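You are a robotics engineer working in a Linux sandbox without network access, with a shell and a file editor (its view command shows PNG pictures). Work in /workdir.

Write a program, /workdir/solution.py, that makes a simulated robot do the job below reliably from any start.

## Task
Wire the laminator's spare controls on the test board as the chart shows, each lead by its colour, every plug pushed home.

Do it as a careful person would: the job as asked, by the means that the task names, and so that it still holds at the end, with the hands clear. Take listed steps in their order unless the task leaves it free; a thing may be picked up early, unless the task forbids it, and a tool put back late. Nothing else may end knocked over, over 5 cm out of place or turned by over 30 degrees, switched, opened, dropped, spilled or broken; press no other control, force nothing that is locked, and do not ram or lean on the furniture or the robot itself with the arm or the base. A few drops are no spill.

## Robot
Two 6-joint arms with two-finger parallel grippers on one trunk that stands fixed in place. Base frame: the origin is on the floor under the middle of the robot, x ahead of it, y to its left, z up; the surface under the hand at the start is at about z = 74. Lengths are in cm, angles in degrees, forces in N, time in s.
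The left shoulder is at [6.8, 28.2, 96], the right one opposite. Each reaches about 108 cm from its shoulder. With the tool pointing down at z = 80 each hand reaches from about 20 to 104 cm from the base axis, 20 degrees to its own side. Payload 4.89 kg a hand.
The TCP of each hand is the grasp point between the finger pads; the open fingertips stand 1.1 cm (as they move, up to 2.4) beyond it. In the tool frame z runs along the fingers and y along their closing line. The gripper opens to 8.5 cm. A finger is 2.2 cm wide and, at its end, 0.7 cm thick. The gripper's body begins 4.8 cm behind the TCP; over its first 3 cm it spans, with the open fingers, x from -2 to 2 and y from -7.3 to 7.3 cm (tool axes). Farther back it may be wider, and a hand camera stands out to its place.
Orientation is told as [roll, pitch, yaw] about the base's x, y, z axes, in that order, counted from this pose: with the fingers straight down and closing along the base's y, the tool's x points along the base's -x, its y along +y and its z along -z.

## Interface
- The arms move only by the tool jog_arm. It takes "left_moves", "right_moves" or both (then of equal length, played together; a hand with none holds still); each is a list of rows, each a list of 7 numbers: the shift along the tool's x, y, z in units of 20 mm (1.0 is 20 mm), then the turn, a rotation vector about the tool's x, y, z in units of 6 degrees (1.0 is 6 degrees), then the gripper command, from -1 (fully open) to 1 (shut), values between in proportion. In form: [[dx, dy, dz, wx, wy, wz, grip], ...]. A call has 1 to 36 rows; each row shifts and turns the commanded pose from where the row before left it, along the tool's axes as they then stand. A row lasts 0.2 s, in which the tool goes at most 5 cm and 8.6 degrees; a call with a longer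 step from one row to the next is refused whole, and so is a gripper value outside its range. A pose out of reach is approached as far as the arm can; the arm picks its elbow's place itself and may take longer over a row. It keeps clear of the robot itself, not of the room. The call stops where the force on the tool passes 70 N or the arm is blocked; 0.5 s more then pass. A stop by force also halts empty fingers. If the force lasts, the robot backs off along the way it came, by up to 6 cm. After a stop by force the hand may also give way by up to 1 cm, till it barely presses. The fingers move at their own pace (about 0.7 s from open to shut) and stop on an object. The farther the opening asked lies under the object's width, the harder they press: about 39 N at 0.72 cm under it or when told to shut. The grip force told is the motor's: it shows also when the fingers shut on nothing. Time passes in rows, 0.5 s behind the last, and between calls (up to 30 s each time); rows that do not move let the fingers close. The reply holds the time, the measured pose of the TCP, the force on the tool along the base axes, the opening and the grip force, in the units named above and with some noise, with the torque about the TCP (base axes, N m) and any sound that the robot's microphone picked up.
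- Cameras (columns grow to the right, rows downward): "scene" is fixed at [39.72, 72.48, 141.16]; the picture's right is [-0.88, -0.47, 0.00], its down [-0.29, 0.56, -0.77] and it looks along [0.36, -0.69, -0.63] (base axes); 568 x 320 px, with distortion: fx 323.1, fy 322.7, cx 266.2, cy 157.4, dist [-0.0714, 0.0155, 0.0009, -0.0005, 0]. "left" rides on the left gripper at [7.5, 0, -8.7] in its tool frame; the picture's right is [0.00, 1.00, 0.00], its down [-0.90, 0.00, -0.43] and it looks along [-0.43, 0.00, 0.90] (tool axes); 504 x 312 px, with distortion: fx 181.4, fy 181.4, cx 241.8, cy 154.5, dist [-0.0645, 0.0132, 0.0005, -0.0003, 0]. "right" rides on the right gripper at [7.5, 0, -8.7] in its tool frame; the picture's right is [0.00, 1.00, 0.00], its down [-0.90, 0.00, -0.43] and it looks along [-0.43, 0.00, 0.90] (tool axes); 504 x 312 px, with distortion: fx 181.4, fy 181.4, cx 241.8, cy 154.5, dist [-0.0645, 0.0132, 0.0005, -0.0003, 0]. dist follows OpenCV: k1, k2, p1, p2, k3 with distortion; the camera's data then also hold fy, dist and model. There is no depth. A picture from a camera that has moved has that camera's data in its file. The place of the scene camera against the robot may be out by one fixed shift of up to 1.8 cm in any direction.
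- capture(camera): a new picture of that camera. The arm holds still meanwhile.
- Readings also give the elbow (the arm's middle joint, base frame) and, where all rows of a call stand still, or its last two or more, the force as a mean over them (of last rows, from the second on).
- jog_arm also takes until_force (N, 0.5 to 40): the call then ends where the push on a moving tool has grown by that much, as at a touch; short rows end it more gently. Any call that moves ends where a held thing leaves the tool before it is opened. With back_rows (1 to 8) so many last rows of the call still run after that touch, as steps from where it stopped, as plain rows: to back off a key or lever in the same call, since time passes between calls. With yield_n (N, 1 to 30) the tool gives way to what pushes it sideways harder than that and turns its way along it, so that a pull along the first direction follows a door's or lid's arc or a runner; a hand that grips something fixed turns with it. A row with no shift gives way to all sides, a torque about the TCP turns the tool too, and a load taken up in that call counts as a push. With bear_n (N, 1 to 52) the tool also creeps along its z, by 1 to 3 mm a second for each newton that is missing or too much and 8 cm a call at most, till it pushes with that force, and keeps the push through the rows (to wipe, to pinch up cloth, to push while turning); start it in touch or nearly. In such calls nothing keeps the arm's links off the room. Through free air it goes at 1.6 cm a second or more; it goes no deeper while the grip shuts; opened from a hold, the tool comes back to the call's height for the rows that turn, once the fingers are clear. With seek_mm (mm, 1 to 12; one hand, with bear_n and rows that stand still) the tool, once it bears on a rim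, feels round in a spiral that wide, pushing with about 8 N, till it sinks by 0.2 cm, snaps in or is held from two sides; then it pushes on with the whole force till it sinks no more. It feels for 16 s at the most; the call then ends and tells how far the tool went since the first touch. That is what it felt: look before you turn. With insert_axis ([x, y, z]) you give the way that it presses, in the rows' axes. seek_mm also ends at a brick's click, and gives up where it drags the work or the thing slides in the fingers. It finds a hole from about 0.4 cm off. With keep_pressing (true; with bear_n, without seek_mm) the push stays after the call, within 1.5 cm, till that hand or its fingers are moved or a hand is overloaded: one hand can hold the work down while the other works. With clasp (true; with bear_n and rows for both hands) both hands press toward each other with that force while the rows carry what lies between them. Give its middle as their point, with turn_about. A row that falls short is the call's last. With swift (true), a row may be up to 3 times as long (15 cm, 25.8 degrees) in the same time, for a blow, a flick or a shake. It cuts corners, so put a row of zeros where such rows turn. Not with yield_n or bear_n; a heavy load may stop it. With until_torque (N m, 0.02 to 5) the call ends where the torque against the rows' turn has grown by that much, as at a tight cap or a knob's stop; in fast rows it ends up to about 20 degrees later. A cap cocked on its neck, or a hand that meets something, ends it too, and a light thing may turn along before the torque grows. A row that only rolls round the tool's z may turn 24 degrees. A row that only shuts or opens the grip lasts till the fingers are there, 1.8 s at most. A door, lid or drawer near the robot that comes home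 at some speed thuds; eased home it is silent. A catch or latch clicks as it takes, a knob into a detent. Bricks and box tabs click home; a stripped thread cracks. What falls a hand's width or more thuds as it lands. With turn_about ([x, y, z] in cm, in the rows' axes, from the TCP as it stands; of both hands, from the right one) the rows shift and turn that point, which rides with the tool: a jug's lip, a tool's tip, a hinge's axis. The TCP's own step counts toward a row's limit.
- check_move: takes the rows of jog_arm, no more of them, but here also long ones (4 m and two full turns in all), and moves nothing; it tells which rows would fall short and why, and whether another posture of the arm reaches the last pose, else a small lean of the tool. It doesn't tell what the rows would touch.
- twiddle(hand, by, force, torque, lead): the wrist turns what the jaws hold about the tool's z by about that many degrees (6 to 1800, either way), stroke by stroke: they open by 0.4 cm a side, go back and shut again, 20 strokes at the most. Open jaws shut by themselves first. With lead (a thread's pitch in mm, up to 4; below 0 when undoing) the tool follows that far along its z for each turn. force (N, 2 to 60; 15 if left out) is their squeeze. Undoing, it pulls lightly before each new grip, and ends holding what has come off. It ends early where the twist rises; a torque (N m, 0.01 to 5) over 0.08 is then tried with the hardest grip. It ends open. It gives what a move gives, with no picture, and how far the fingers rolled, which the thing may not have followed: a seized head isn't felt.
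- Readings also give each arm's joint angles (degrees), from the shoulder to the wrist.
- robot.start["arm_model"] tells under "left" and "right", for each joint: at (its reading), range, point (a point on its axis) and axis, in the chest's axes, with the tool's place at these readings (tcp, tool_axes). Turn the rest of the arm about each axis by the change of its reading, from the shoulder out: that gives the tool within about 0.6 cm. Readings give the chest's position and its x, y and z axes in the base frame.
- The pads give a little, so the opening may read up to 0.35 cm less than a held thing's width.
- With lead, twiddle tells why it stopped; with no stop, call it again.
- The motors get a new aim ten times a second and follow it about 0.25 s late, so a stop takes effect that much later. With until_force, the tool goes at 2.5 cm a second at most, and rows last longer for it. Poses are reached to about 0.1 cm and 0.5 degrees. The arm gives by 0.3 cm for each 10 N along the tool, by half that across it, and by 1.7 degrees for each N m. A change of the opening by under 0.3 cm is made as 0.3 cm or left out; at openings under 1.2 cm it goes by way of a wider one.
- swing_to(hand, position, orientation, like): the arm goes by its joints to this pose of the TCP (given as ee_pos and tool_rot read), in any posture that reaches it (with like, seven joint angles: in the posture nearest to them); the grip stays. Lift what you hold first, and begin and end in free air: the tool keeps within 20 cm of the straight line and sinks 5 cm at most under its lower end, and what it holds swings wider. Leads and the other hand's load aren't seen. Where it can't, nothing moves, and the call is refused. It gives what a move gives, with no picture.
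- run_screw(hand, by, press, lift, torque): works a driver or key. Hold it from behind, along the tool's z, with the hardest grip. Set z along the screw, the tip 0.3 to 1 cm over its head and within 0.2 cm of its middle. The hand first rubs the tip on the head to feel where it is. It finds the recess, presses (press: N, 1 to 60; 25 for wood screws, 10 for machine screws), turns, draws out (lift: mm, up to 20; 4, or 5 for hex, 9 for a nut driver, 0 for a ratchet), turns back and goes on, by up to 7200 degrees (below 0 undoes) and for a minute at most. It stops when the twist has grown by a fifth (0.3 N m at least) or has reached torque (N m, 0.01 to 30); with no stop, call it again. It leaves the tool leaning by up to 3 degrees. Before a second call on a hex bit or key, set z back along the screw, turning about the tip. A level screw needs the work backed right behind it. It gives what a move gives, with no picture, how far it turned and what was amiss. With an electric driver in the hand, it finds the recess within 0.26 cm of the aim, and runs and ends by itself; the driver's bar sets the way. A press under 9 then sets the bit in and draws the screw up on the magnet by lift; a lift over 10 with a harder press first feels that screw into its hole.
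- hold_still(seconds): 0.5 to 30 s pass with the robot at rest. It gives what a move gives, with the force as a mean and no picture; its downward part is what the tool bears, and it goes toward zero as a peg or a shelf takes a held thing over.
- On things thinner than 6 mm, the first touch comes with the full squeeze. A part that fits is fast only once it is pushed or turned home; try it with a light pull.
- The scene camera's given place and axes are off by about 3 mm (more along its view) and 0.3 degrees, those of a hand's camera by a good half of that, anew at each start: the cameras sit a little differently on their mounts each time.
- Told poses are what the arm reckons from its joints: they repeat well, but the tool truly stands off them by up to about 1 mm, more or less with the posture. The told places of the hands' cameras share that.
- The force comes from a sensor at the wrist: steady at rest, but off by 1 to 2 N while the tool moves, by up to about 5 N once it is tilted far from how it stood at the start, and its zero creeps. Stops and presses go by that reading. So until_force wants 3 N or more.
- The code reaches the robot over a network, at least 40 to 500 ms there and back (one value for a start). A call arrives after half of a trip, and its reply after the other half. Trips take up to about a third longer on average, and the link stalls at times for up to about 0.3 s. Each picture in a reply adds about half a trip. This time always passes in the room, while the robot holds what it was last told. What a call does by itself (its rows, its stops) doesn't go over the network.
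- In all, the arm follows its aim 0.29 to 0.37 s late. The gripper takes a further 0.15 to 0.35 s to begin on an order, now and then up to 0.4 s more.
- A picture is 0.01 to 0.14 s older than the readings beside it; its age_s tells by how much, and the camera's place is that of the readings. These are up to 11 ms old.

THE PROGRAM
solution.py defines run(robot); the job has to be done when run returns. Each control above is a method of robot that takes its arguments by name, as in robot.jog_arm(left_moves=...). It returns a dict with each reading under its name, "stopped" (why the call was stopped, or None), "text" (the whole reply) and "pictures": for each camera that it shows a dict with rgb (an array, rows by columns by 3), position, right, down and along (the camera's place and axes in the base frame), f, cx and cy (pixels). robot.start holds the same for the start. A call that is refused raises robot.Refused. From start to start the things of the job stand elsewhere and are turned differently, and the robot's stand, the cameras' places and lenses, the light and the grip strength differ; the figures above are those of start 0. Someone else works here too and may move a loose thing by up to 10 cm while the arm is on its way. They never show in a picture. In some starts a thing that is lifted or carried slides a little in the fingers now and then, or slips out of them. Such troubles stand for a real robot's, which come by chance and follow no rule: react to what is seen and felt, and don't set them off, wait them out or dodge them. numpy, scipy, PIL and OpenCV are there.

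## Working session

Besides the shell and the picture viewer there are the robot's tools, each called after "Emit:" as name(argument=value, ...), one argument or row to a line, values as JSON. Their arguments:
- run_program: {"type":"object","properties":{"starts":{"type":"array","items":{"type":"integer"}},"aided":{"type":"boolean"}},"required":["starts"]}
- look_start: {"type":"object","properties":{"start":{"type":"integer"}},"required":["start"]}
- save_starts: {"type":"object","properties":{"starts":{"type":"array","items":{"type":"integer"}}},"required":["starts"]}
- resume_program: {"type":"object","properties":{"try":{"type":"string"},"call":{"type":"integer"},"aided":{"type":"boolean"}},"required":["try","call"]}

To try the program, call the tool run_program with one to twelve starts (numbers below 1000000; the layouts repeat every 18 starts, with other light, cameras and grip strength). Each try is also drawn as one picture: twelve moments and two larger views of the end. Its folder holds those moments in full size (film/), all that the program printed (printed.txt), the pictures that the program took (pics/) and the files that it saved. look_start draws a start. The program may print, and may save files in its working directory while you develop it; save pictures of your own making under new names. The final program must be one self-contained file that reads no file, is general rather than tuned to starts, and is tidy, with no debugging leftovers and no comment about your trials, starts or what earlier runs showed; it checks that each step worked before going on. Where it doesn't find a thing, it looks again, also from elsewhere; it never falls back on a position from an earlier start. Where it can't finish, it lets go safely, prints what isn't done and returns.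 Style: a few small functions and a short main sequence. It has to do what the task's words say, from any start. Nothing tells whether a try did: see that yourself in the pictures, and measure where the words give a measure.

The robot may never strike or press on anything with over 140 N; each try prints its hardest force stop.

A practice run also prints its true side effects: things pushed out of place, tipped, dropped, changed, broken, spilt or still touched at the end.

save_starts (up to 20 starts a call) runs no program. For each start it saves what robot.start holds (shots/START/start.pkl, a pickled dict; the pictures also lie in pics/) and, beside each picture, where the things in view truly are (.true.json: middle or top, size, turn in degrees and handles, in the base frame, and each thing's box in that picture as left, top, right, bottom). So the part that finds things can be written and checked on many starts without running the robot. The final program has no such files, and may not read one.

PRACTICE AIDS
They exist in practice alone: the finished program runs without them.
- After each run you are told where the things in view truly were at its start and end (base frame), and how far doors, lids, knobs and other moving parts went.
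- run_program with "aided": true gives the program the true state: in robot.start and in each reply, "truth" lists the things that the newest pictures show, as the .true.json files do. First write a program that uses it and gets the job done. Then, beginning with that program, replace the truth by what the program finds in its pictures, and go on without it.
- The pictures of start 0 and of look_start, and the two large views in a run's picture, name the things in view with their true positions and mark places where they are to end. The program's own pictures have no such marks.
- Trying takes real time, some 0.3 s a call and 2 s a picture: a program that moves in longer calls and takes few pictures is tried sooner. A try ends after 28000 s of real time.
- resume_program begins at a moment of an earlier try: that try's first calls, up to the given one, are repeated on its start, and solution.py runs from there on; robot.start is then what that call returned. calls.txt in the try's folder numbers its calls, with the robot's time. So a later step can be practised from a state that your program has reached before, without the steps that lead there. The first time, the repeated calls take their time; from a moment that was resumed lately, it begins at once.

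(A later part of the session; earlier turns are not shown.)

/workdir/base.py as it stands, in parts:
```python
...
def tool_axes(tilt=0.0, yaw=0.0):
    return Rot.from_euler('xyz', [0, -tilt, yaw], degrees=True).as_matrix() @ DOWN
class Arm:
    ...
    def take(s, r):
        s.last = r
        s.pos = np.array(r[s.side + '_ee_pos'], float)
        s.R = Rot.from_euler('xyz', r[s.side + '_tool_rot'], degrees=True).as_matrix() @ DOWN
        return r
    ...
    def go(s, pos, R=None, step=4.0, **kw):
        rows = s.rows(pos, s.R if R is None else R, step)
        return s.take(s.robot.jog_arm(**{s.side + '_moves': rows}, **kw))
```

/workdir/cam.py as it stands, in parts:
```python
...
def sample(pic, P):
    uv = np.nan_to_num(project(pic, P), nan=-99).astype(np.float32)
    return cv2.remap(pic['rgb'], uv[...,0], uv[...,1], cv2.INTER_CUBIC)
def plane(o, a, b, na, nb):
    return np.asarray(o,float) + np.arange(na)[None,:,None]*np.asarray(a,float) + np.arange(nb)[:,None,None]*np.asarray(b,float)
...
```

View /workdir/tmp/a.png

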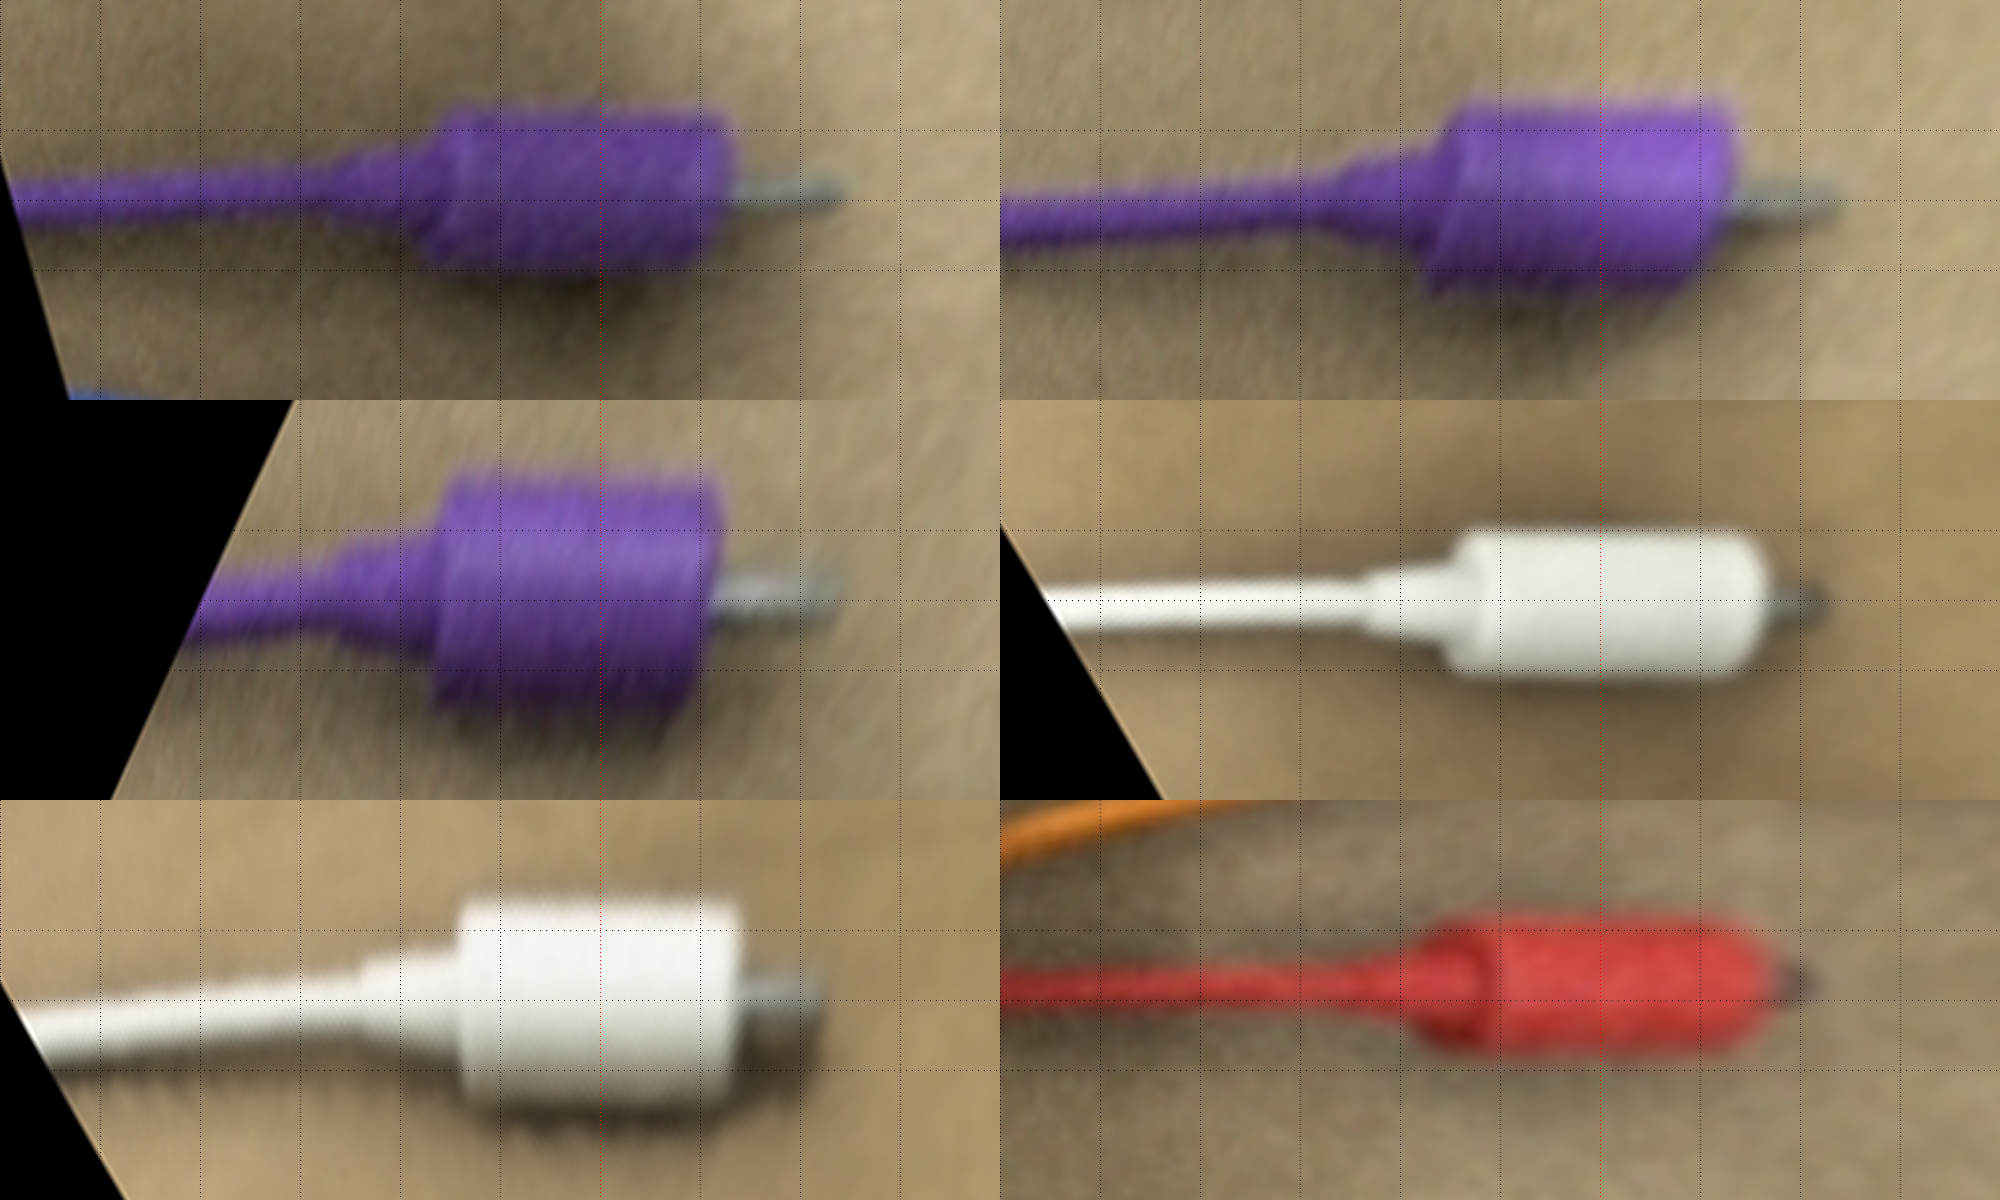

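View /workdir/tmp/b.png

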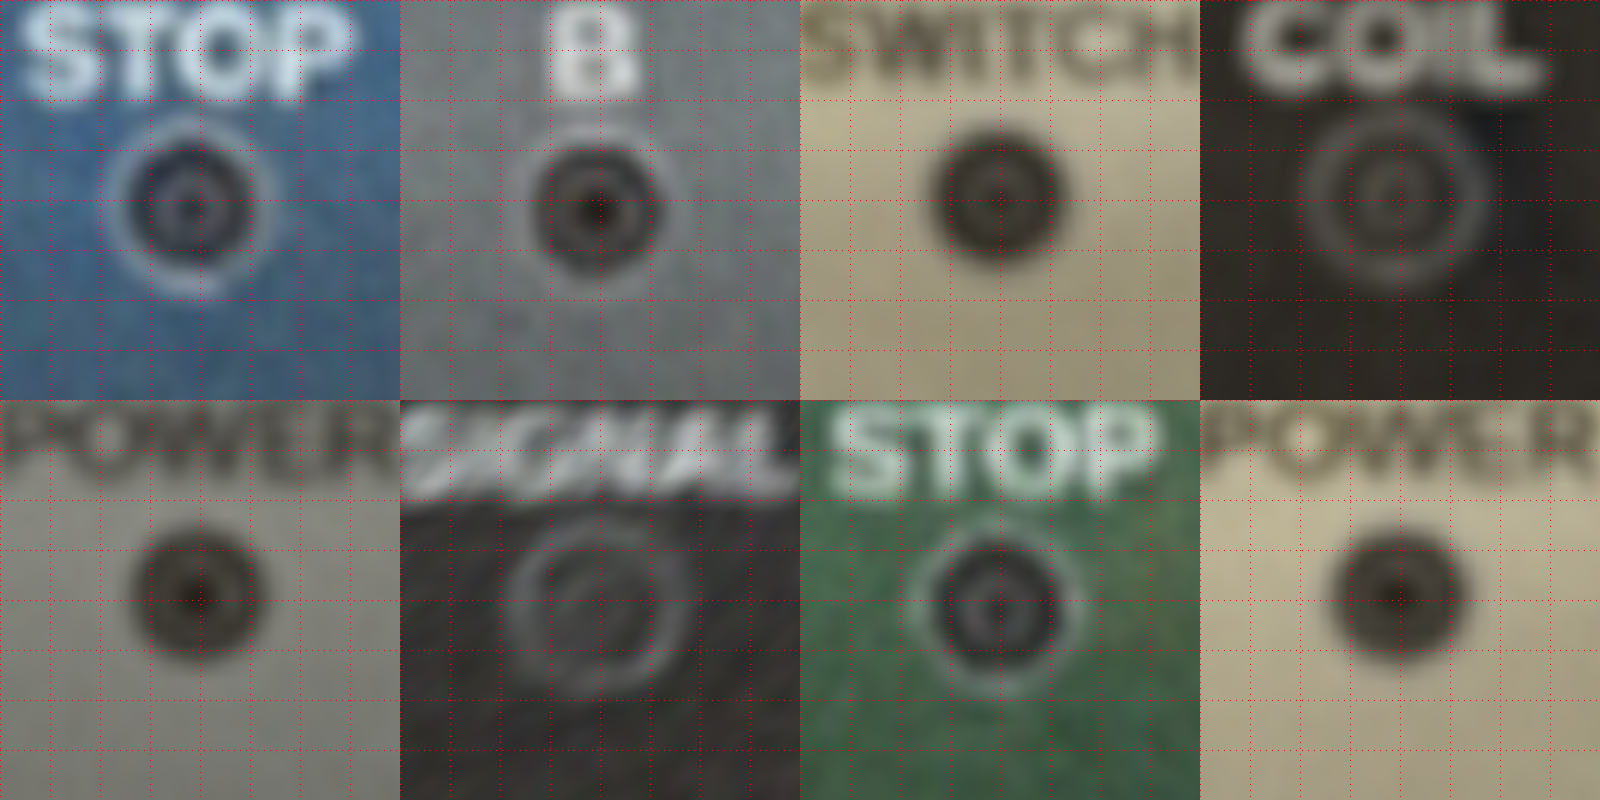

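```bash
cd /workdir; cat >> base.py <<'EOF'
    def jog(s, rows, **kw):
        return s.take(s.robot.jog_arm(**{s.side + '_moves': rows}, **kw))
    def fingers(s, width):
        s.grip = 1 - 2 * width / 8.5
        return s.jog([[0] * 6 + [s.grip]])
    def show(s, tag):
        r = s.last
        print(tag, 't', r['clock'], s.pos, r[s.side + '_tool_rot'], 'F', r[s.side + '_force'], 'T', r[s.side + '_torque'], 'w', r[s.side + '_grip_width'], r[s.side + '_gripper_force'], '|', r['stopped'], '|', [l for l in r['text'].split('\n') if not l.startswith(('left_', 'right_', 'chest', 'clock', 'left joints', 'right joints'))], round(time.time() - T0, 1))
T0 = time.time()
EOF
cat base.py > solution.py; cat >> solution.py <<'EOF'
def run(robot):
    log = []
    L, Rr = Arm(robot, 'left'), Arm(robot, 'right')
    def snap(a, tag):
        r = robot.capture(camera=a.side)
        log.append((tag, a.side, r))
        return r
    TILT = 15
    a = L
    for colour, k, sy, pin in (('blue', 0, 41.7, 1.4), ('blue', 1, 35.3, 1.4), ('red', 0, 25.7, 0.9), ('red', 1, 13.0, 0.9)):
        a.go([68, sy - 5, 95], tool_axes(0))
        r = snap(a, 'look')
        ps = [t for t in r['truth'] if t['name'] == colour + ' plug' and t['centre'][2] < 76]
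        print(ps)
        t = max(ps, key=lambda t: t['centre'][1])
        yaw = t['yaw'] + 90
        u = np.array([np.cos(np.radians(yaw)), np.sin(np.radians(yaw)), 0])
        c = np.array(t['centre']) + u * (-0.15 if pin > 1 else 0.1)
        R = tool_axes(TILT, yaw)
        off = 1.95
        tcp = c - u * 0.25 - R[:, 2] * off
        a.grip = 1 - 2 * 3.0 / 8.5
        a.go(tcp + [0, 0, 3], R); a.show('above'); snap(a, 'above')
        a.go(tcp - [0, 0, 1], R, step=0.3, until_force=5); a.show('touch')
        a.go(a.pos + [0, 0, 0.3], R); a.show('up')
        a.fingers(0); a.show('shut'); snap(a, 'shut')
        local = a.R.T @ (c - a.pos); local[1] = 0
        print('local', local)
        a.go(a.pos + [0, 0, 3.2], R, step=1.5); a.show('lift'); snap(a, 'lift')
        R = tool_axes(TILT, 0)
        home = np.array([86.9 - 1.3, sy, 77.87]) - R @ local
        print('home', home)
        a.go(home - [pin + 1.5, 0, 0], R, step=2); a.show('before'); snap(a, 'before')
        a.go(home - [pin + 0.2, 0, 0], R, step=2); a.show('near'); snap(a, 'near')
        a.jog([[0] * 6 + [1]] * 3, bear_n=25, seek_mm=4, insert_axis=[float(v) for v in R.T @ [1, 0, 0]]); a.show('seek'); snap(a, 'seek')
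        a.fingers(2.6); a.show('open'); snap(a, 'open')
        a.go(a.pos - R[:, 2] * 5, R); a.show('away'); r = snap(a, 'away')
        print([t for t in r['truth'] if t['name'].startswith(colour)])
    a.go([60, 35, 105], tool_axes(0))
    pickle.dump(log, open('log.pkl', 'wb'))
EOF
```

```text
(no output)
```

Emit:
run_program(
  starts=[0],
  aided=true,
)

```text
start 0: the program ran to its end; ended at 110 s after 81 calls; force stops 0; side effects: none; picture: runs/003_start0/film.png
truly, at the start (base frame, cm): blue lead middle [69.6, 33.0, 74.3]; blue plug middle [80.1, 30.6, 74.7], turned -118.0 degrees; blue plug middle [77.5, 25.7, 74.7], turned -118.0 degrees; purple lead middle [64.0, 43.4, 74.3]; purple plug middle [74.6, 43.5, 74.7], turned -104.0 degrees; purple plug middle [73.2, 38.0, 74.7], turned -104.0 degrees; red lead middle [67.4, 5.9, 74.3]; red plug middle [77.6, 8.2, 74.7], turned -93.0 degrees; red plug middle [77.3, 2.6, 74.7], turned -93.0 degrees; orange lead middle [71.5, 13.1, 74.3]; orange plug middle [81.1, 17.3, 74.7], turned -82.0 degrees; orange plug middle [81.9, 11.7, 74.7], turned -82.0 degrees; white lead middle [64.6, -9.2, 74.4]; white plug middle [74.7, -11.4, 74.7], turned -116.0 degrees; white plug middle [72.5, -16.5, 74.7], turned -120.0 degrees; yellow lead middle [65.6, -4.0, 74.4]
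truly, at the end (base frame, cm): blue lead middle [75.6, 38.6, 76.4]; blue plug middle [85.9, 41.7, 78.0], turned -90.0 degrees; blue plug middle [85.9, 35.3, 78.0], turned -90.0 degrees; purple lead middle [64.0, 43.4, 74.3]; purple plug middle [74.6, 43.5, 74.7], turned -104.0 degrees; purple plug middle [73.2, 38.0, 74.7], turned -105.0 degrees; red lead middle [76.0, 19.4, 76.2]; red plug middle [85.6, 25.7, 78.0], turned -90.0 degrees; red plug middle [85.6, 12.9, 78.1], turned -90.0 degrees; orange lead middle [74.0, 18.5, 74.3]; orange plug middle [84.1, 17.0, 74.7], turned -117.0 degrees; orange plug middle [82.5, 11.8, 74.7], turned -112.0 degrees; white lead middle [64.6, -9.2, 74.4]; white plug middle [74.7, -11.4, 74.7], turned -116.0 degrees; white plug middle [72.5, -16.5, 74.7], turned -120.0 degrees; yellow lead middle [65.6, -4.0, 74.4]
ed plug', 'centre': [74.4, 6.5, 74.7], 'size': [1.4, 1.4, 4.6], 'yaw': -151.0, 'tilt': 90, 'foot_top_z': [73.9, 75.5]}]
above t 87.8 [74.06  7.04 79.53] [0.1, -15.2, -61.1] F [-0.4, -1.3, 0.4] T [0.22, -0.01, 0.06] w 3.03 0.0 | None | [] 190.1
touch t 91.2 [74.1   7.08 76.55] [-0.4, -15.1, -60.8] F [0.4, -0.6, 1.6] T [0.17, 0.11, 0.03] w 3.03 0.0 | stopped in row 13 (left hand): the force on the tool changed by as much as was asked; the commanded pose now lies on the row's line, as far along as the tool got | ["stopped in row 13 (left hand): the force on the tool changed by as much as was asked; the commanded pose now lies on the row's line, as far along as the tool got"] 195.4
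up t 92.2 [74.09  7.08 76.86] [0.1, -14.7, -60.9] F [0.2, -0.5, 0.1] T [0.13, 0.09, 0.03] w 3.03 0.1 | None | [] 196.8
shut t 93.5 [74.08  7.09 76.85] [0.1, -14.7, -60.9] F [-0.2, -0.6, 0.0] T [0.14, 0.02, 0.04] w 1.37 38.9 | None | [] 198.6
local [-0.20033164  0.          2.27529525]
lift t 95.1 [74.06  7.08 80.04] [0.2, -15.2, -61.4] F [-0.1, -0.9, -0.2] T [0.18, 0.04, 0.01] w 1.37 38.3 | None | [] 204.4
home [84.81760475 13.         80.0159168 ]
before t 97.8 [82.44 13.02 79.98] [0.1, -15.0, 0.3] F [-0.6, -0.8, 0.3] T [0.15, -0.05, 0.06] w 1.41 38.4 | None | [] 217.6
near t 99.0 [83.68 13.05 80.01] [0.1, -15.0, -0.3] F [-0.3, -0.8, 0.0] T [0.17, -0.02, 0.04] w 1.41 39.0 | None | [] 221.7
seek t 104.4 [85.3  12.92 80.26] [0.3, -7.3, 0.2] F [-1.3, -0.3, 0.3] T [0.13, 0.01, 0.01] w 1.37 39.1 | stopped in row 3 (left hand): it sank and bears again, or is held from two sides; the commanded pose is now the measured one | ['the left tool went since the first touch: [1.07, -0.07, 0.18]', 'heard: snap', 'stopped in row 3 (left hand): it sank and bears again, or is held from two sides; the commanded pose is now the measured one'] 240.5
open t 105.8 [85.3  12.92 80.25] [0.3, -7.3, 0.3] F [0.0, -0.9, 0.3] T [0.16, 0.02, 0.03] w 2.55 0.1 | None | [] 244.3
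away t 107.2 [84.02 12.95 85.1 ] [-0.2, -15.0, 0.0] F [-0.3, -0.6, -0.3] T [0.13, -0.03, 0.03] w 2.55 0.0 | None | [] 246.3
[{'name': 'red lead', 'centre': [76.0, 19.4, 76.2], 'corners': [[71.1, 16.6, 74.5], [83.5, 12.9, 78.1], [83.5, 25.7, 78.0], [71.6, 22.3, 74.8]], 'top_z': 78.1}, {'name': 'red plug', 'centre': [85.6, 25.7, 78.0], 'size': [1.4, 1.4, 4.6], 'yaw': -90.0, 'tilt': 90, 'foot_top_z': [77.3, 78.7]}, {'name': 'red plug', 'centre': [85.6, 12.9, 78.1], 'size': [1.4, 1.4, 4.6], 'yaw': -90.0, 'tilt': 88, 'foot_top_z': [77.2, 79.0]}]
```

```bash
cd /workdir; cut -c1-330 runs/003_start0/printed.txt | grep -v "^\[{"; python3 -c "
import cv2,numpy as np,pickle
log=pickle.load(open('runs/003_start0/log.pkl','rb'))
ims=[cv2.putText(r['pictures'][s]['rgb'][::-1,::-1,::-1][20:260,130:390].copy(),t,(5,20),0,0.6,(0,255,255),1) for t,s,r in log if t not in('look',)]
print(len(ims))
cv2.imwrite('tmp/a.png',np.vstack([np.hstack(ims[8*j:8*j+8]) for j in range(4)]))
"
```

```text
above t 4.0 [79.3  31.1  79.54] [0.1, -14.8, -28.1] F [0.0, -0.7, 0.6] T [0.13, 0.03, 0.05] w 2.96 0.1 | None | [] 4.4
touch t 7.4 [79.32 30.99 76.54] [0.1, -15.0, -28.0] F [0.2, -1.0, 1.2] T [0.17, 0.02, 0.07] w 2.96 0.0 | stopped in row 13 (left hand): the force on the tool changed by as much as was asked; the commanded pose now lies on the row's line, as far along as the tool got | ["stopped in row 13 (left hand): the force on the tool change
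up t 8.3 [79.34 30.97 76.86] [0.2, -15.0, -28.0] F [-0.7, -0.6, 0.3] T [0.14, -0.06, 0.05] w 2.96 0.0 | None | [] 9.4
shut t 9.7 [79.34 30.97 76.86] [0.1, -15.0, -28.0] F [-0.6, -0.4, -0.2] T [0.13, -0.06, 0.05] w 1.41 38.7 | None | [] 11.4
local [-0.11202266  0.          2.26626203]
lift t 11.2 [79.33 30.99 80.03] [-0.2, -14.8, -27.9] F [-0.3, -0.9, -0.1] T [0.18, -0.02, 0.04] w 1.41 38.7 | None | [] 15.6
home [84.90524264 41.7        80.03004742]
before t 13.4 [81.92 41.74 80.04] [-0.2, -15.1, 0.3] F [-0.6, -0.8, 0.1] T [0.17, -0.08, 0.05] w 1.41 39.2 | None | [] 22.8
near t 14.6 [83.41 41.64 80.  ] [-0.1, -15.2, -0.3] F [-0.6, -0.6, 0.3] T [0.12, -0.09, 0.04] w 1.41 39.3 | None | [] 26.9
seek t 31.0 [85.5  41.6  80.05] [2.0, -6.2, -0.3] F [-1.6, -0.7, 0.2] T [0.06, -0.01, 0.05] w 1.41 38.4 | stopped in row 3 (left hand): it sank and bears again, or is held from two sides; the commanded pose is now the measured one | ['the left tool went since the first touch: [1.15, -0.09, 0.0]', 'heard: snap', 'stopped in row 3
open t 32.5 [85.5  41.6  80.05] [2.0, -6.2, -0.3] F [-0.3, -0.3, -0.2] T [0.07, -0.04, 0.02] w 2.63 0.1 | None | [] 71.5
away t 33.9 [84.28 41.52 84.81] [0.1, -14.8, 0.1] F [-0.5, -0.8, -0.7] T [0.16, -0.08, 0.04] w 2.63 0.1 | None | [] 73.6
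above t 38.6 [76.96 26.39 79.63] [-0.3, -14.9, -50.1] F [-0.6, -1.0, 0.8] T [0.2, 0.01, 0.06] w 3.03 0.0 | None | [] 78.8
touch t 42.0 [77.06 26.37 76.55] [0.1, -15.0, -50.1] F [0.2, -0.5, 1.8] T [0.18, 0.11, 0.03] w 3.03 0.0 | stopped in row 13 (left hand): the force on the tool changed by as much as was asked; the commanded pose now lies on the row's line, as far along as the tool got | ["stopped in row 13 (left hand): the force on the tool chang
up t 43.0 [77.02 26.37 76.85] [0.2, -15.0, -50.1] F [-0.1, -0.6, 0.8] T [0.16, 0.04, 0.02] w 3.03 0.0 | None | [] 83.5
shut t 44.5 [77.02 26.37 76.86] [0.2, -15.0, -49.7] F [-0.4, -0.6, 1.2] T [0.16, -0.01, 0.06] w 1.37 38.9 | None | [] 85.7
local [-0.15199582  0.          2.27694399]
lift t 46.1 [77.04 26.38 80.03] [-0.3, -14.9, -49.9] F [-0.1, -0.7, 0.4] T [0.15, 0.06, 0.03] w 1.37 39.2 | None | [] 89.7
home [84.86386684 35.3        80.03001959]
before t 48.6 [81.96 35.25 80.03] [-0.2, -15.4, -0.3] F [-0.6, -1.0, -0.3] T [0.16, -0.1, 0.04] w 1.37 38.3 | None | [] 99.3
near t 49.8 [83.25 35.32 80.03] [0.0, -14.6, 0.1] F [-0.5, -0.5, -0.3] T [0.11, -0.06, 0.03] w 1.37 38.8 | None | [] 102.5
seek t 55.0 [85.21 35.28 80.17] [0.1, -10.5, -0.1] F [-1.2, -1.1, -0.4] T [0.18, 0.04, 0.05] w 1.37 38.5 | stopped in row 3 (left hand): it sank and bears again, or is held from two sides; the commanded pose is now the measured one | ['the left tool went since the first touch: [1.48, -0.03, 0.06]', 'heard: snap', 'stopped in row
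open t 56.6 [85.21 35.28 80.17] [0.3, -11.0, -0.1] F [-0.3, -0.6, 0.2] T [0.11, -0.02, 0.04] w 2.55 0.1 | None | [] 119.8
away t 57.9 [83.97 35.31 84.98] [-0.1, -14.7, 0.0] F [0.6, -0.7, 0.1] T [0.16, 0.11, 0.06] w 2.55 0.2 | None | [] 121.9
above t 62.2 [76.94  8.23 79.6 ] [0.1, -14.6, -2.9] F [-0.1, -0.5, -0.1] T [0.11, -0.01, 0.05] w 2.96 0.1 | None | [] 127.6
touch t 65.8 [77.02  8.19 76.55] [0.2, -15.2, -3.0] F [-0.4, -0.6, 1.3] T [0.13, -0.02, 0.07] w 2.96 0.0 | stopped in row 13 (left hand): the force on the tool changed by as much as was asked; the commanded pose now lies on the row's line, as far along as the tool got | ["stopped in row 13 (left hand): the force on the tool chan
up t 66.8 [77.01  8.18 76.86] [0.2, -15.2, -3.0] F [-0.6, -0.5, 0.2] T [0.14, -0.06, 0.03] w 2.96 0.1 | None | [] 134.5
shut t 68.3 [77.08  8.2  76.88] [-0.2, -15.1, -3.1] F [-0.1, -1.0, -0.1] T [0.19, -0.01, 0.05] w 1.41 39.0 | None | [] 138.4
local [-0.0299584   0.          2.26593229]
lift t 69.9 [77.06  8.24 80.08] [-0.2, -15.1, -3.1] F [-0.2, -0.5, -0.4] T [0.12, -0.02, 0.02] w 1.41 38.0 | None | [] 143.6
home [84.98459598 25.7        80.05096872]
before t 72.8 [82.56 25.75 80.07] [0.0, -14.9, -0.1] F [-0.6, -0.7, -0.3] T [0.16, -0.08, 0.04] w 1.41 38.3 | None | [] 155.1
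near t 74.0 [83.92 25.62 80.09] [0.1, -14.9, -0.1] F [-0.5, -0.4, 0.5] T [0.06, -0.05, 0.04] w 1.41 38.8 | None | [] 159.9
seek t 79.8 [85.64 25.66 80.09] [0.5, -6.1, -0.1] F [-1.8, -0.5, 0.4] T [0.09, -0.04, -0.02] w 1.41 39.1 | stopped in row 3 (left hand): it sank and bears again, or is held from two sides; the commanded pose is now the measured one | ['the left tool went since the first touch: [1.09, -0.01, -0.01]', 'heard: snap', 'stopped in ro
open t 81.3 [85.64 25.66 80.09] [0.5, -6.1, -0.1] F [-0.6, -0.3, 0.1] T [0.04, -0.08, 0.01] w 2.63 0.0 | None | [] 180.3
away t 82.7 [84.39 25.68 84.87] [0.0, -15.2, 0.0] F [-0.4, -0.4, -0.1] T [0.11, -0.04, 0.02] w 2.63 0.0 | None | [] 182.0
above t 87.8 [74.06  7.04 79.53] [0.1, -15.2, -61.1] F [-0.4, -1.3, 0.4] T [0.22, -0.01, 0.06] w 3.03 0.0 | None | [] 190.1
touch t 91.2 [74.1   7.08 76.55] [-0.4, -15.1, -60.8] F [0.4, -0.6, 1.6] T [0.17, 0.11, 0.03] w 3.03 0.0 | stopped in row 13 (left hand): the force on the tool changed by as much as was asked; the commanded pose now lies on the row's line, as far along as the tool got | ["stopped in row 13 (left hand): the force on the tool chan
up t 92.2 [74.09  7.08 76.86] [0.1, -14.7, -60.9] F [0.2, -0.5, 0.1] T [0.13, 0.09, 0.03] w 3.03 0.1 | None | [] 196.8
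shut t 93.5 [74.08  7.09 76.85] [0.1, -14.7, -60.9] F [-0.2, -0.6, 0.0] T [0.14, 0.02, 0.04] w 1.37 38.9 | None | [] 198.6
local [-0.20033164  0.          2.27529525]
lift t 95.1 [74.06  7.08 80.04] [0.2, -15.2, -61.4] F [-0.1, -0.9, -0.2] T [0.18, 0.04, 0.01] w 1.37 38.3 | None | [] 204.4
home [84.81760475 13.         80.0159168 ]
before t 97.8 [82.44 13.02 79.98] [0.1, -15.0, 0.3] F [-0.6, -0.8, 0.3] T [0.15, -0.05, 0.06] w 1.41 38.4 | None | [] 217.6
near t 99.0 [83.68 13.05 80.01] [0.1, -15.0, -0.3] F [-0.3, -0.8, 0.0] T [0.17, -0.02, 0.04] w 1.41 39.0 | None | [] 221.7
seek t 104.4 [85.3  12.92 80.26] [0.3, -7.3, 0.2] F [-1.3, -0.3, 0.3] T [0.13, 0.01, 0.01] w 1.37 39.1 | stopped in row 3 (left hand): it sank and bears again, or is held from two sides; the commanded pose is now the measured one | ['the left tool went since the first touch: [1.07, -0.07, 0.18]', 'heard: snap', 'stopped in row 3
open t 105.8 [85.3  12.92 80.25] [0.3, -7.3, 0.3] F [0.0, -0.9, 0.3] T [0.16, 0.02, 0.03] w 2.55 0.1 | None | [] 244.3
away t 107.2 [84.02 12.95 85.1 ] [-0.2, -15.0, 0.0] F [-0.3, -0.6, -0.3] T [0.13, -0.03, 0.03] w 2.55 0.0 | None | [] 246.3
32
```

View /workdir/tmp/a.png

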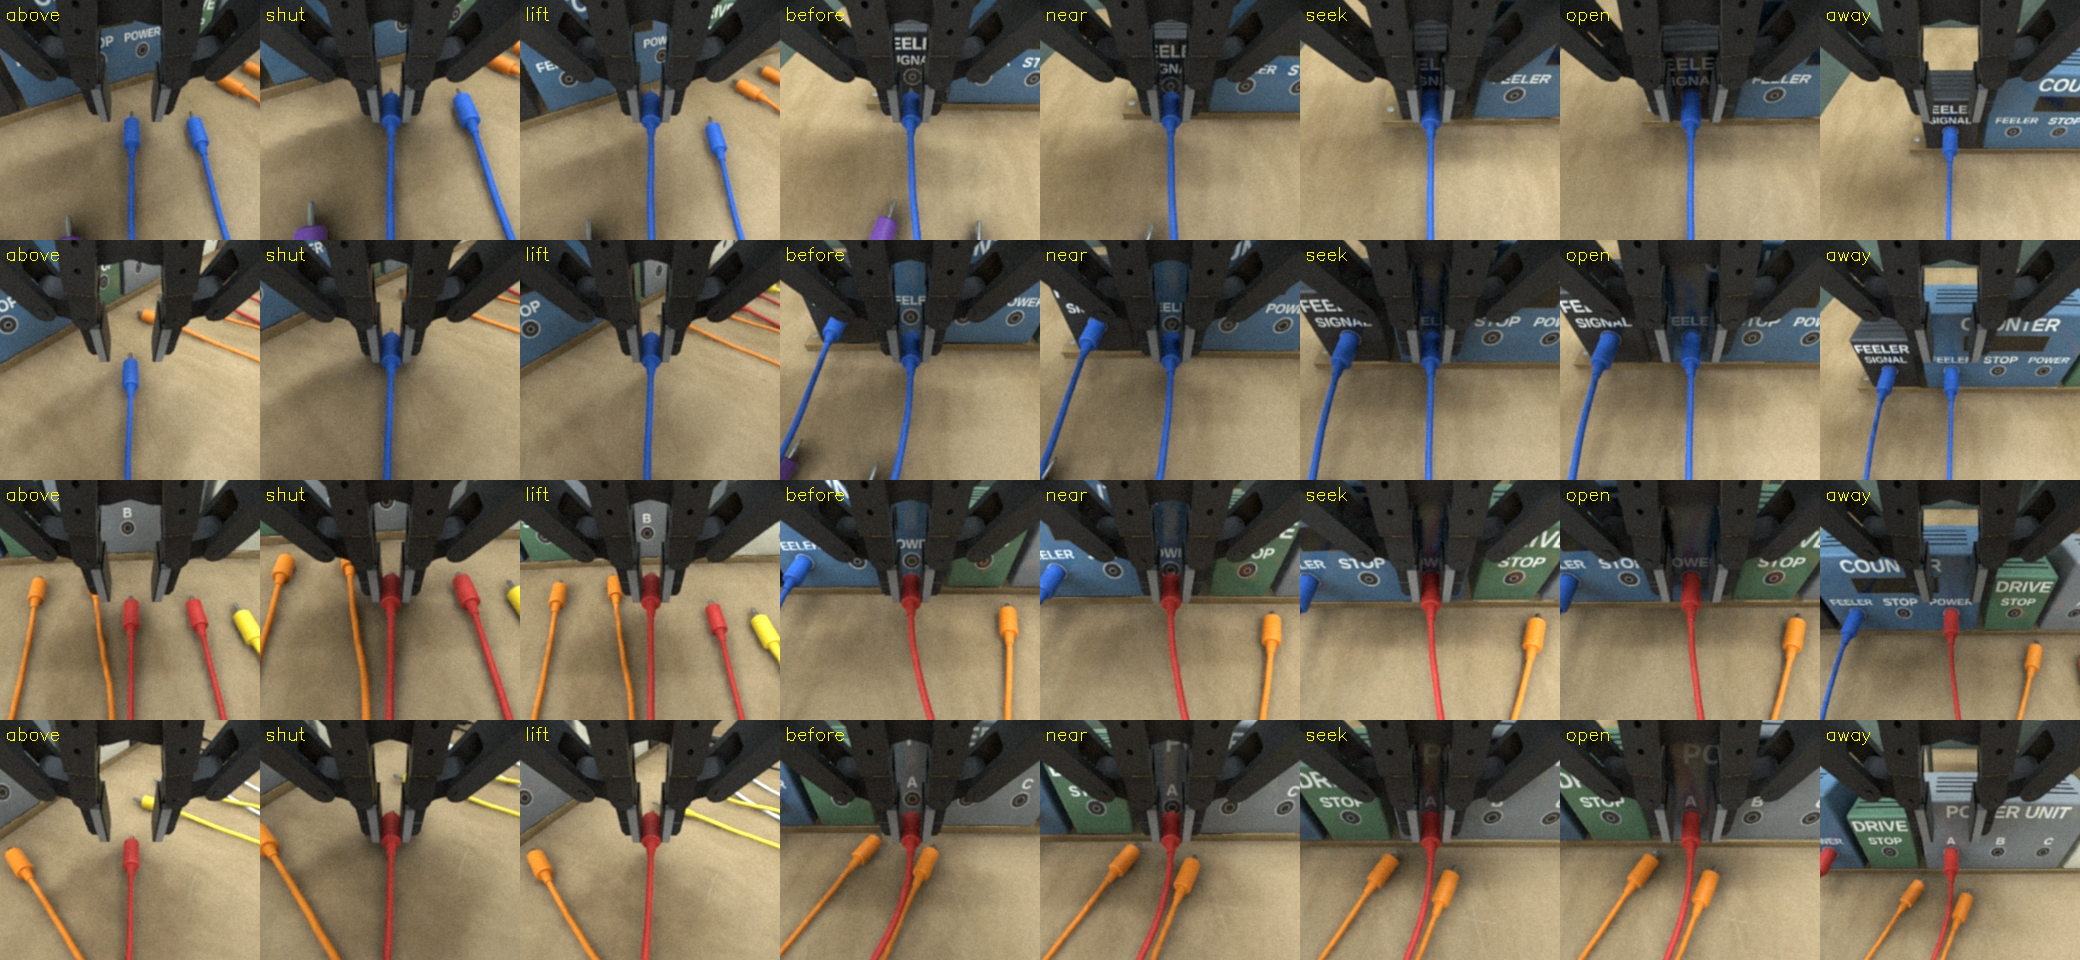

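View /workdir/runs/003_start0/film.png

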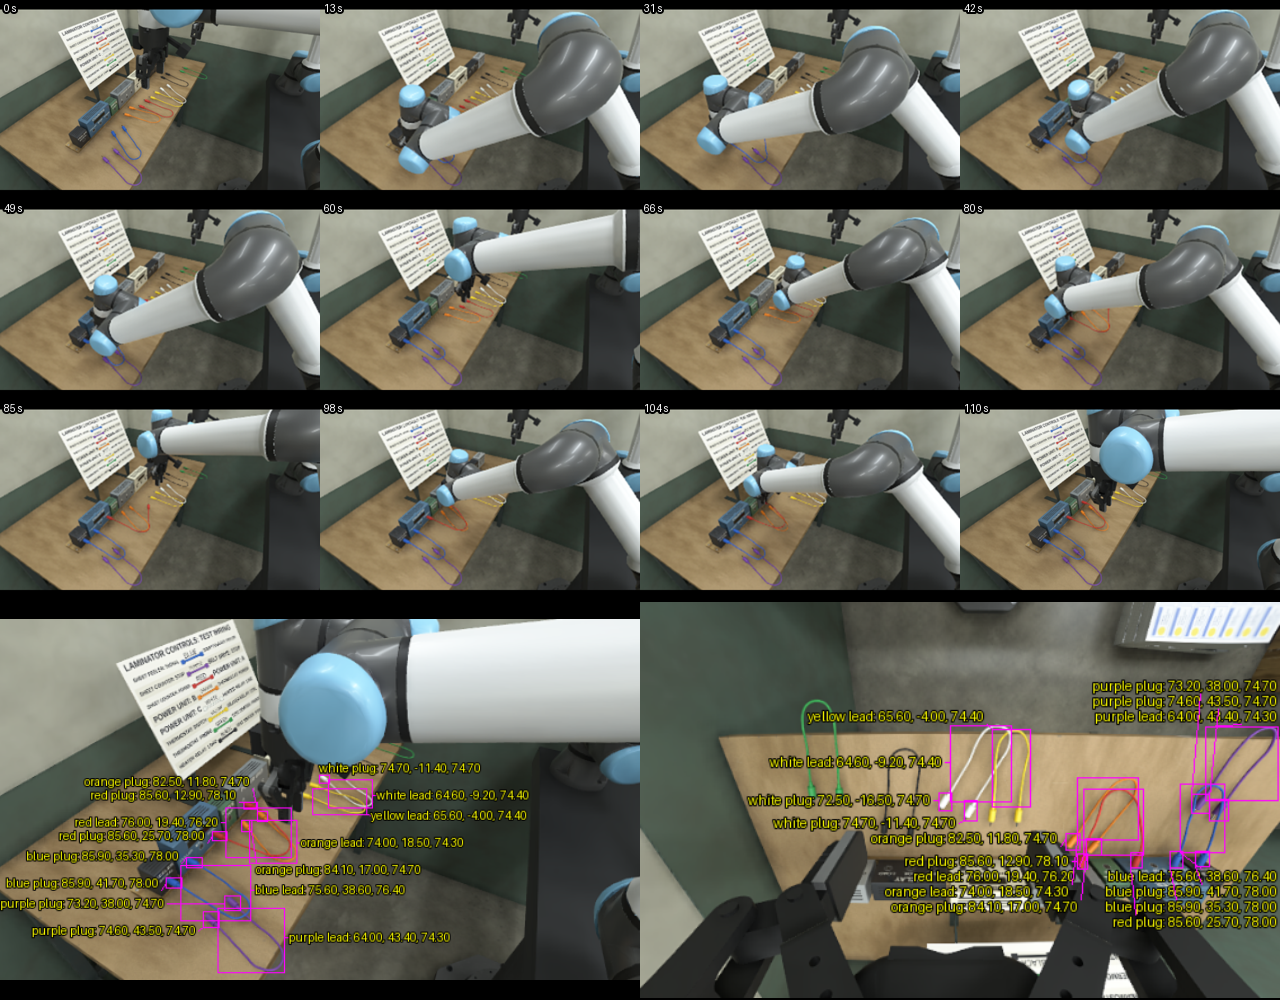

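```bash
cd /workdir; python3 -c "
from cam import *
import pickle
rows=[]
for i in range(18):
    d=pickle.load(open(f'shots/{i}/start.pkl','rb'))['pictures']
    s=1/8
    G=plane([88,62,74.5],[0,-s,0],[-s,0,0],int(120/s),int(34/s))
    a,b=sample(d['left'],G),sample(d['right'],G)
    k=int(53/s)
    im=np.hstack([a[:,:k],b[:,k:]])[...,::-1].copy()
    cv2.putText(im,str(i),(5,20),0,0.7,(0,255,255),2)
    rows.append(im)
cv2.imwrite('tmp/a.png',np.vstack([np.hstack(rows[2*j:2*j+2]) for j in range(5)]))
cv2.imwrite('tmp/b.png',np.vstack([np.hstack(rows[2*j:2*j+2]) for j in range(5,9)]))
"
cat base.py > solution.py; cat >> solution.py <<'EOF'
def run(robot):
    a = Arm(robot, 'left')
    TILT = 15
    for colour, sy, pin, dy, dz in (('blue', 41.7, 1.4, 0, 0), ('red', 13.0, 0.9, 0, 0)):
        a.go([68, sy - 5, 95], tool_axes(0)); a.show('go')
        a.take(robot.hold_still(seconds=1)); a.show('still')
        a.jog([[0] * 6 + [a.grip]]); a.show('zero')
        r = robot.capture(camera='left')
        ps = [t for t in r['truth'] if t['name'] == colour + ' plug' and t['centre'][2] < 76]
        t = max(ps, key=lambda t: t['centre'][1])
        yaw = t['yaw'] + 90
        u = np.array([np.cos(np.radians(yaw)), np.sin(np.radians(yaw)), 0])
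        c = np.array(t['centre']) + u * (-0.15 if pin > 1 else 0.1)
        R = tool_axes(TILT, yaw)
        tcp = c - u * 0.15 - R[:, 2] * 2.05
        a.grip = 1 - 2 * 2.6 / 8.5
        a.go(tcp + [0, 0, 3], R); a.show('above')
        a.go(tcp, R, step=1, until_force=5); a.show('down')
        a.fingers(0); a.show('shut')
        local = a.R.T @ (c - a.pos); local[1] = 0
        print('local', local)
        a.go(a.pos + [0, 0, 3.2], R, step=1.5); a.show('lift')
        R = tool_axes(TILT, 0)
        home = np.array([87.0 - 1.3, sy + dy, 78.0 + dz]) - R @ local
        print('home', home)
        a.go(home - [pin + 0.3, 0, 0], R, step=2); a.show('near')
        a.jog([[0] * 6 + [a.grip]] * 2); a.show('zero')
        for i in range(14):
            a.jog([[*map(float, R.T @ [0.2, 0, 0] / 2), 0, 0, 0, 1]]); a.show('step')
            if a.last['left_force'][0] < -28: break
        r = robot.capture(camera='left'); print([t for t in r['truth'] if t['name'].startswith(colour + ' p')])
        a.fingers(2.6); a.show('open')
        a.go(a.pos - R[:, 2] * 5, R); a.show('away')
        r = robot.capture(camera='left'); print([t for t in r['truth'] if t['name'].startswith(colour + ' p')])
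EOF
```

```text
(no output)
```

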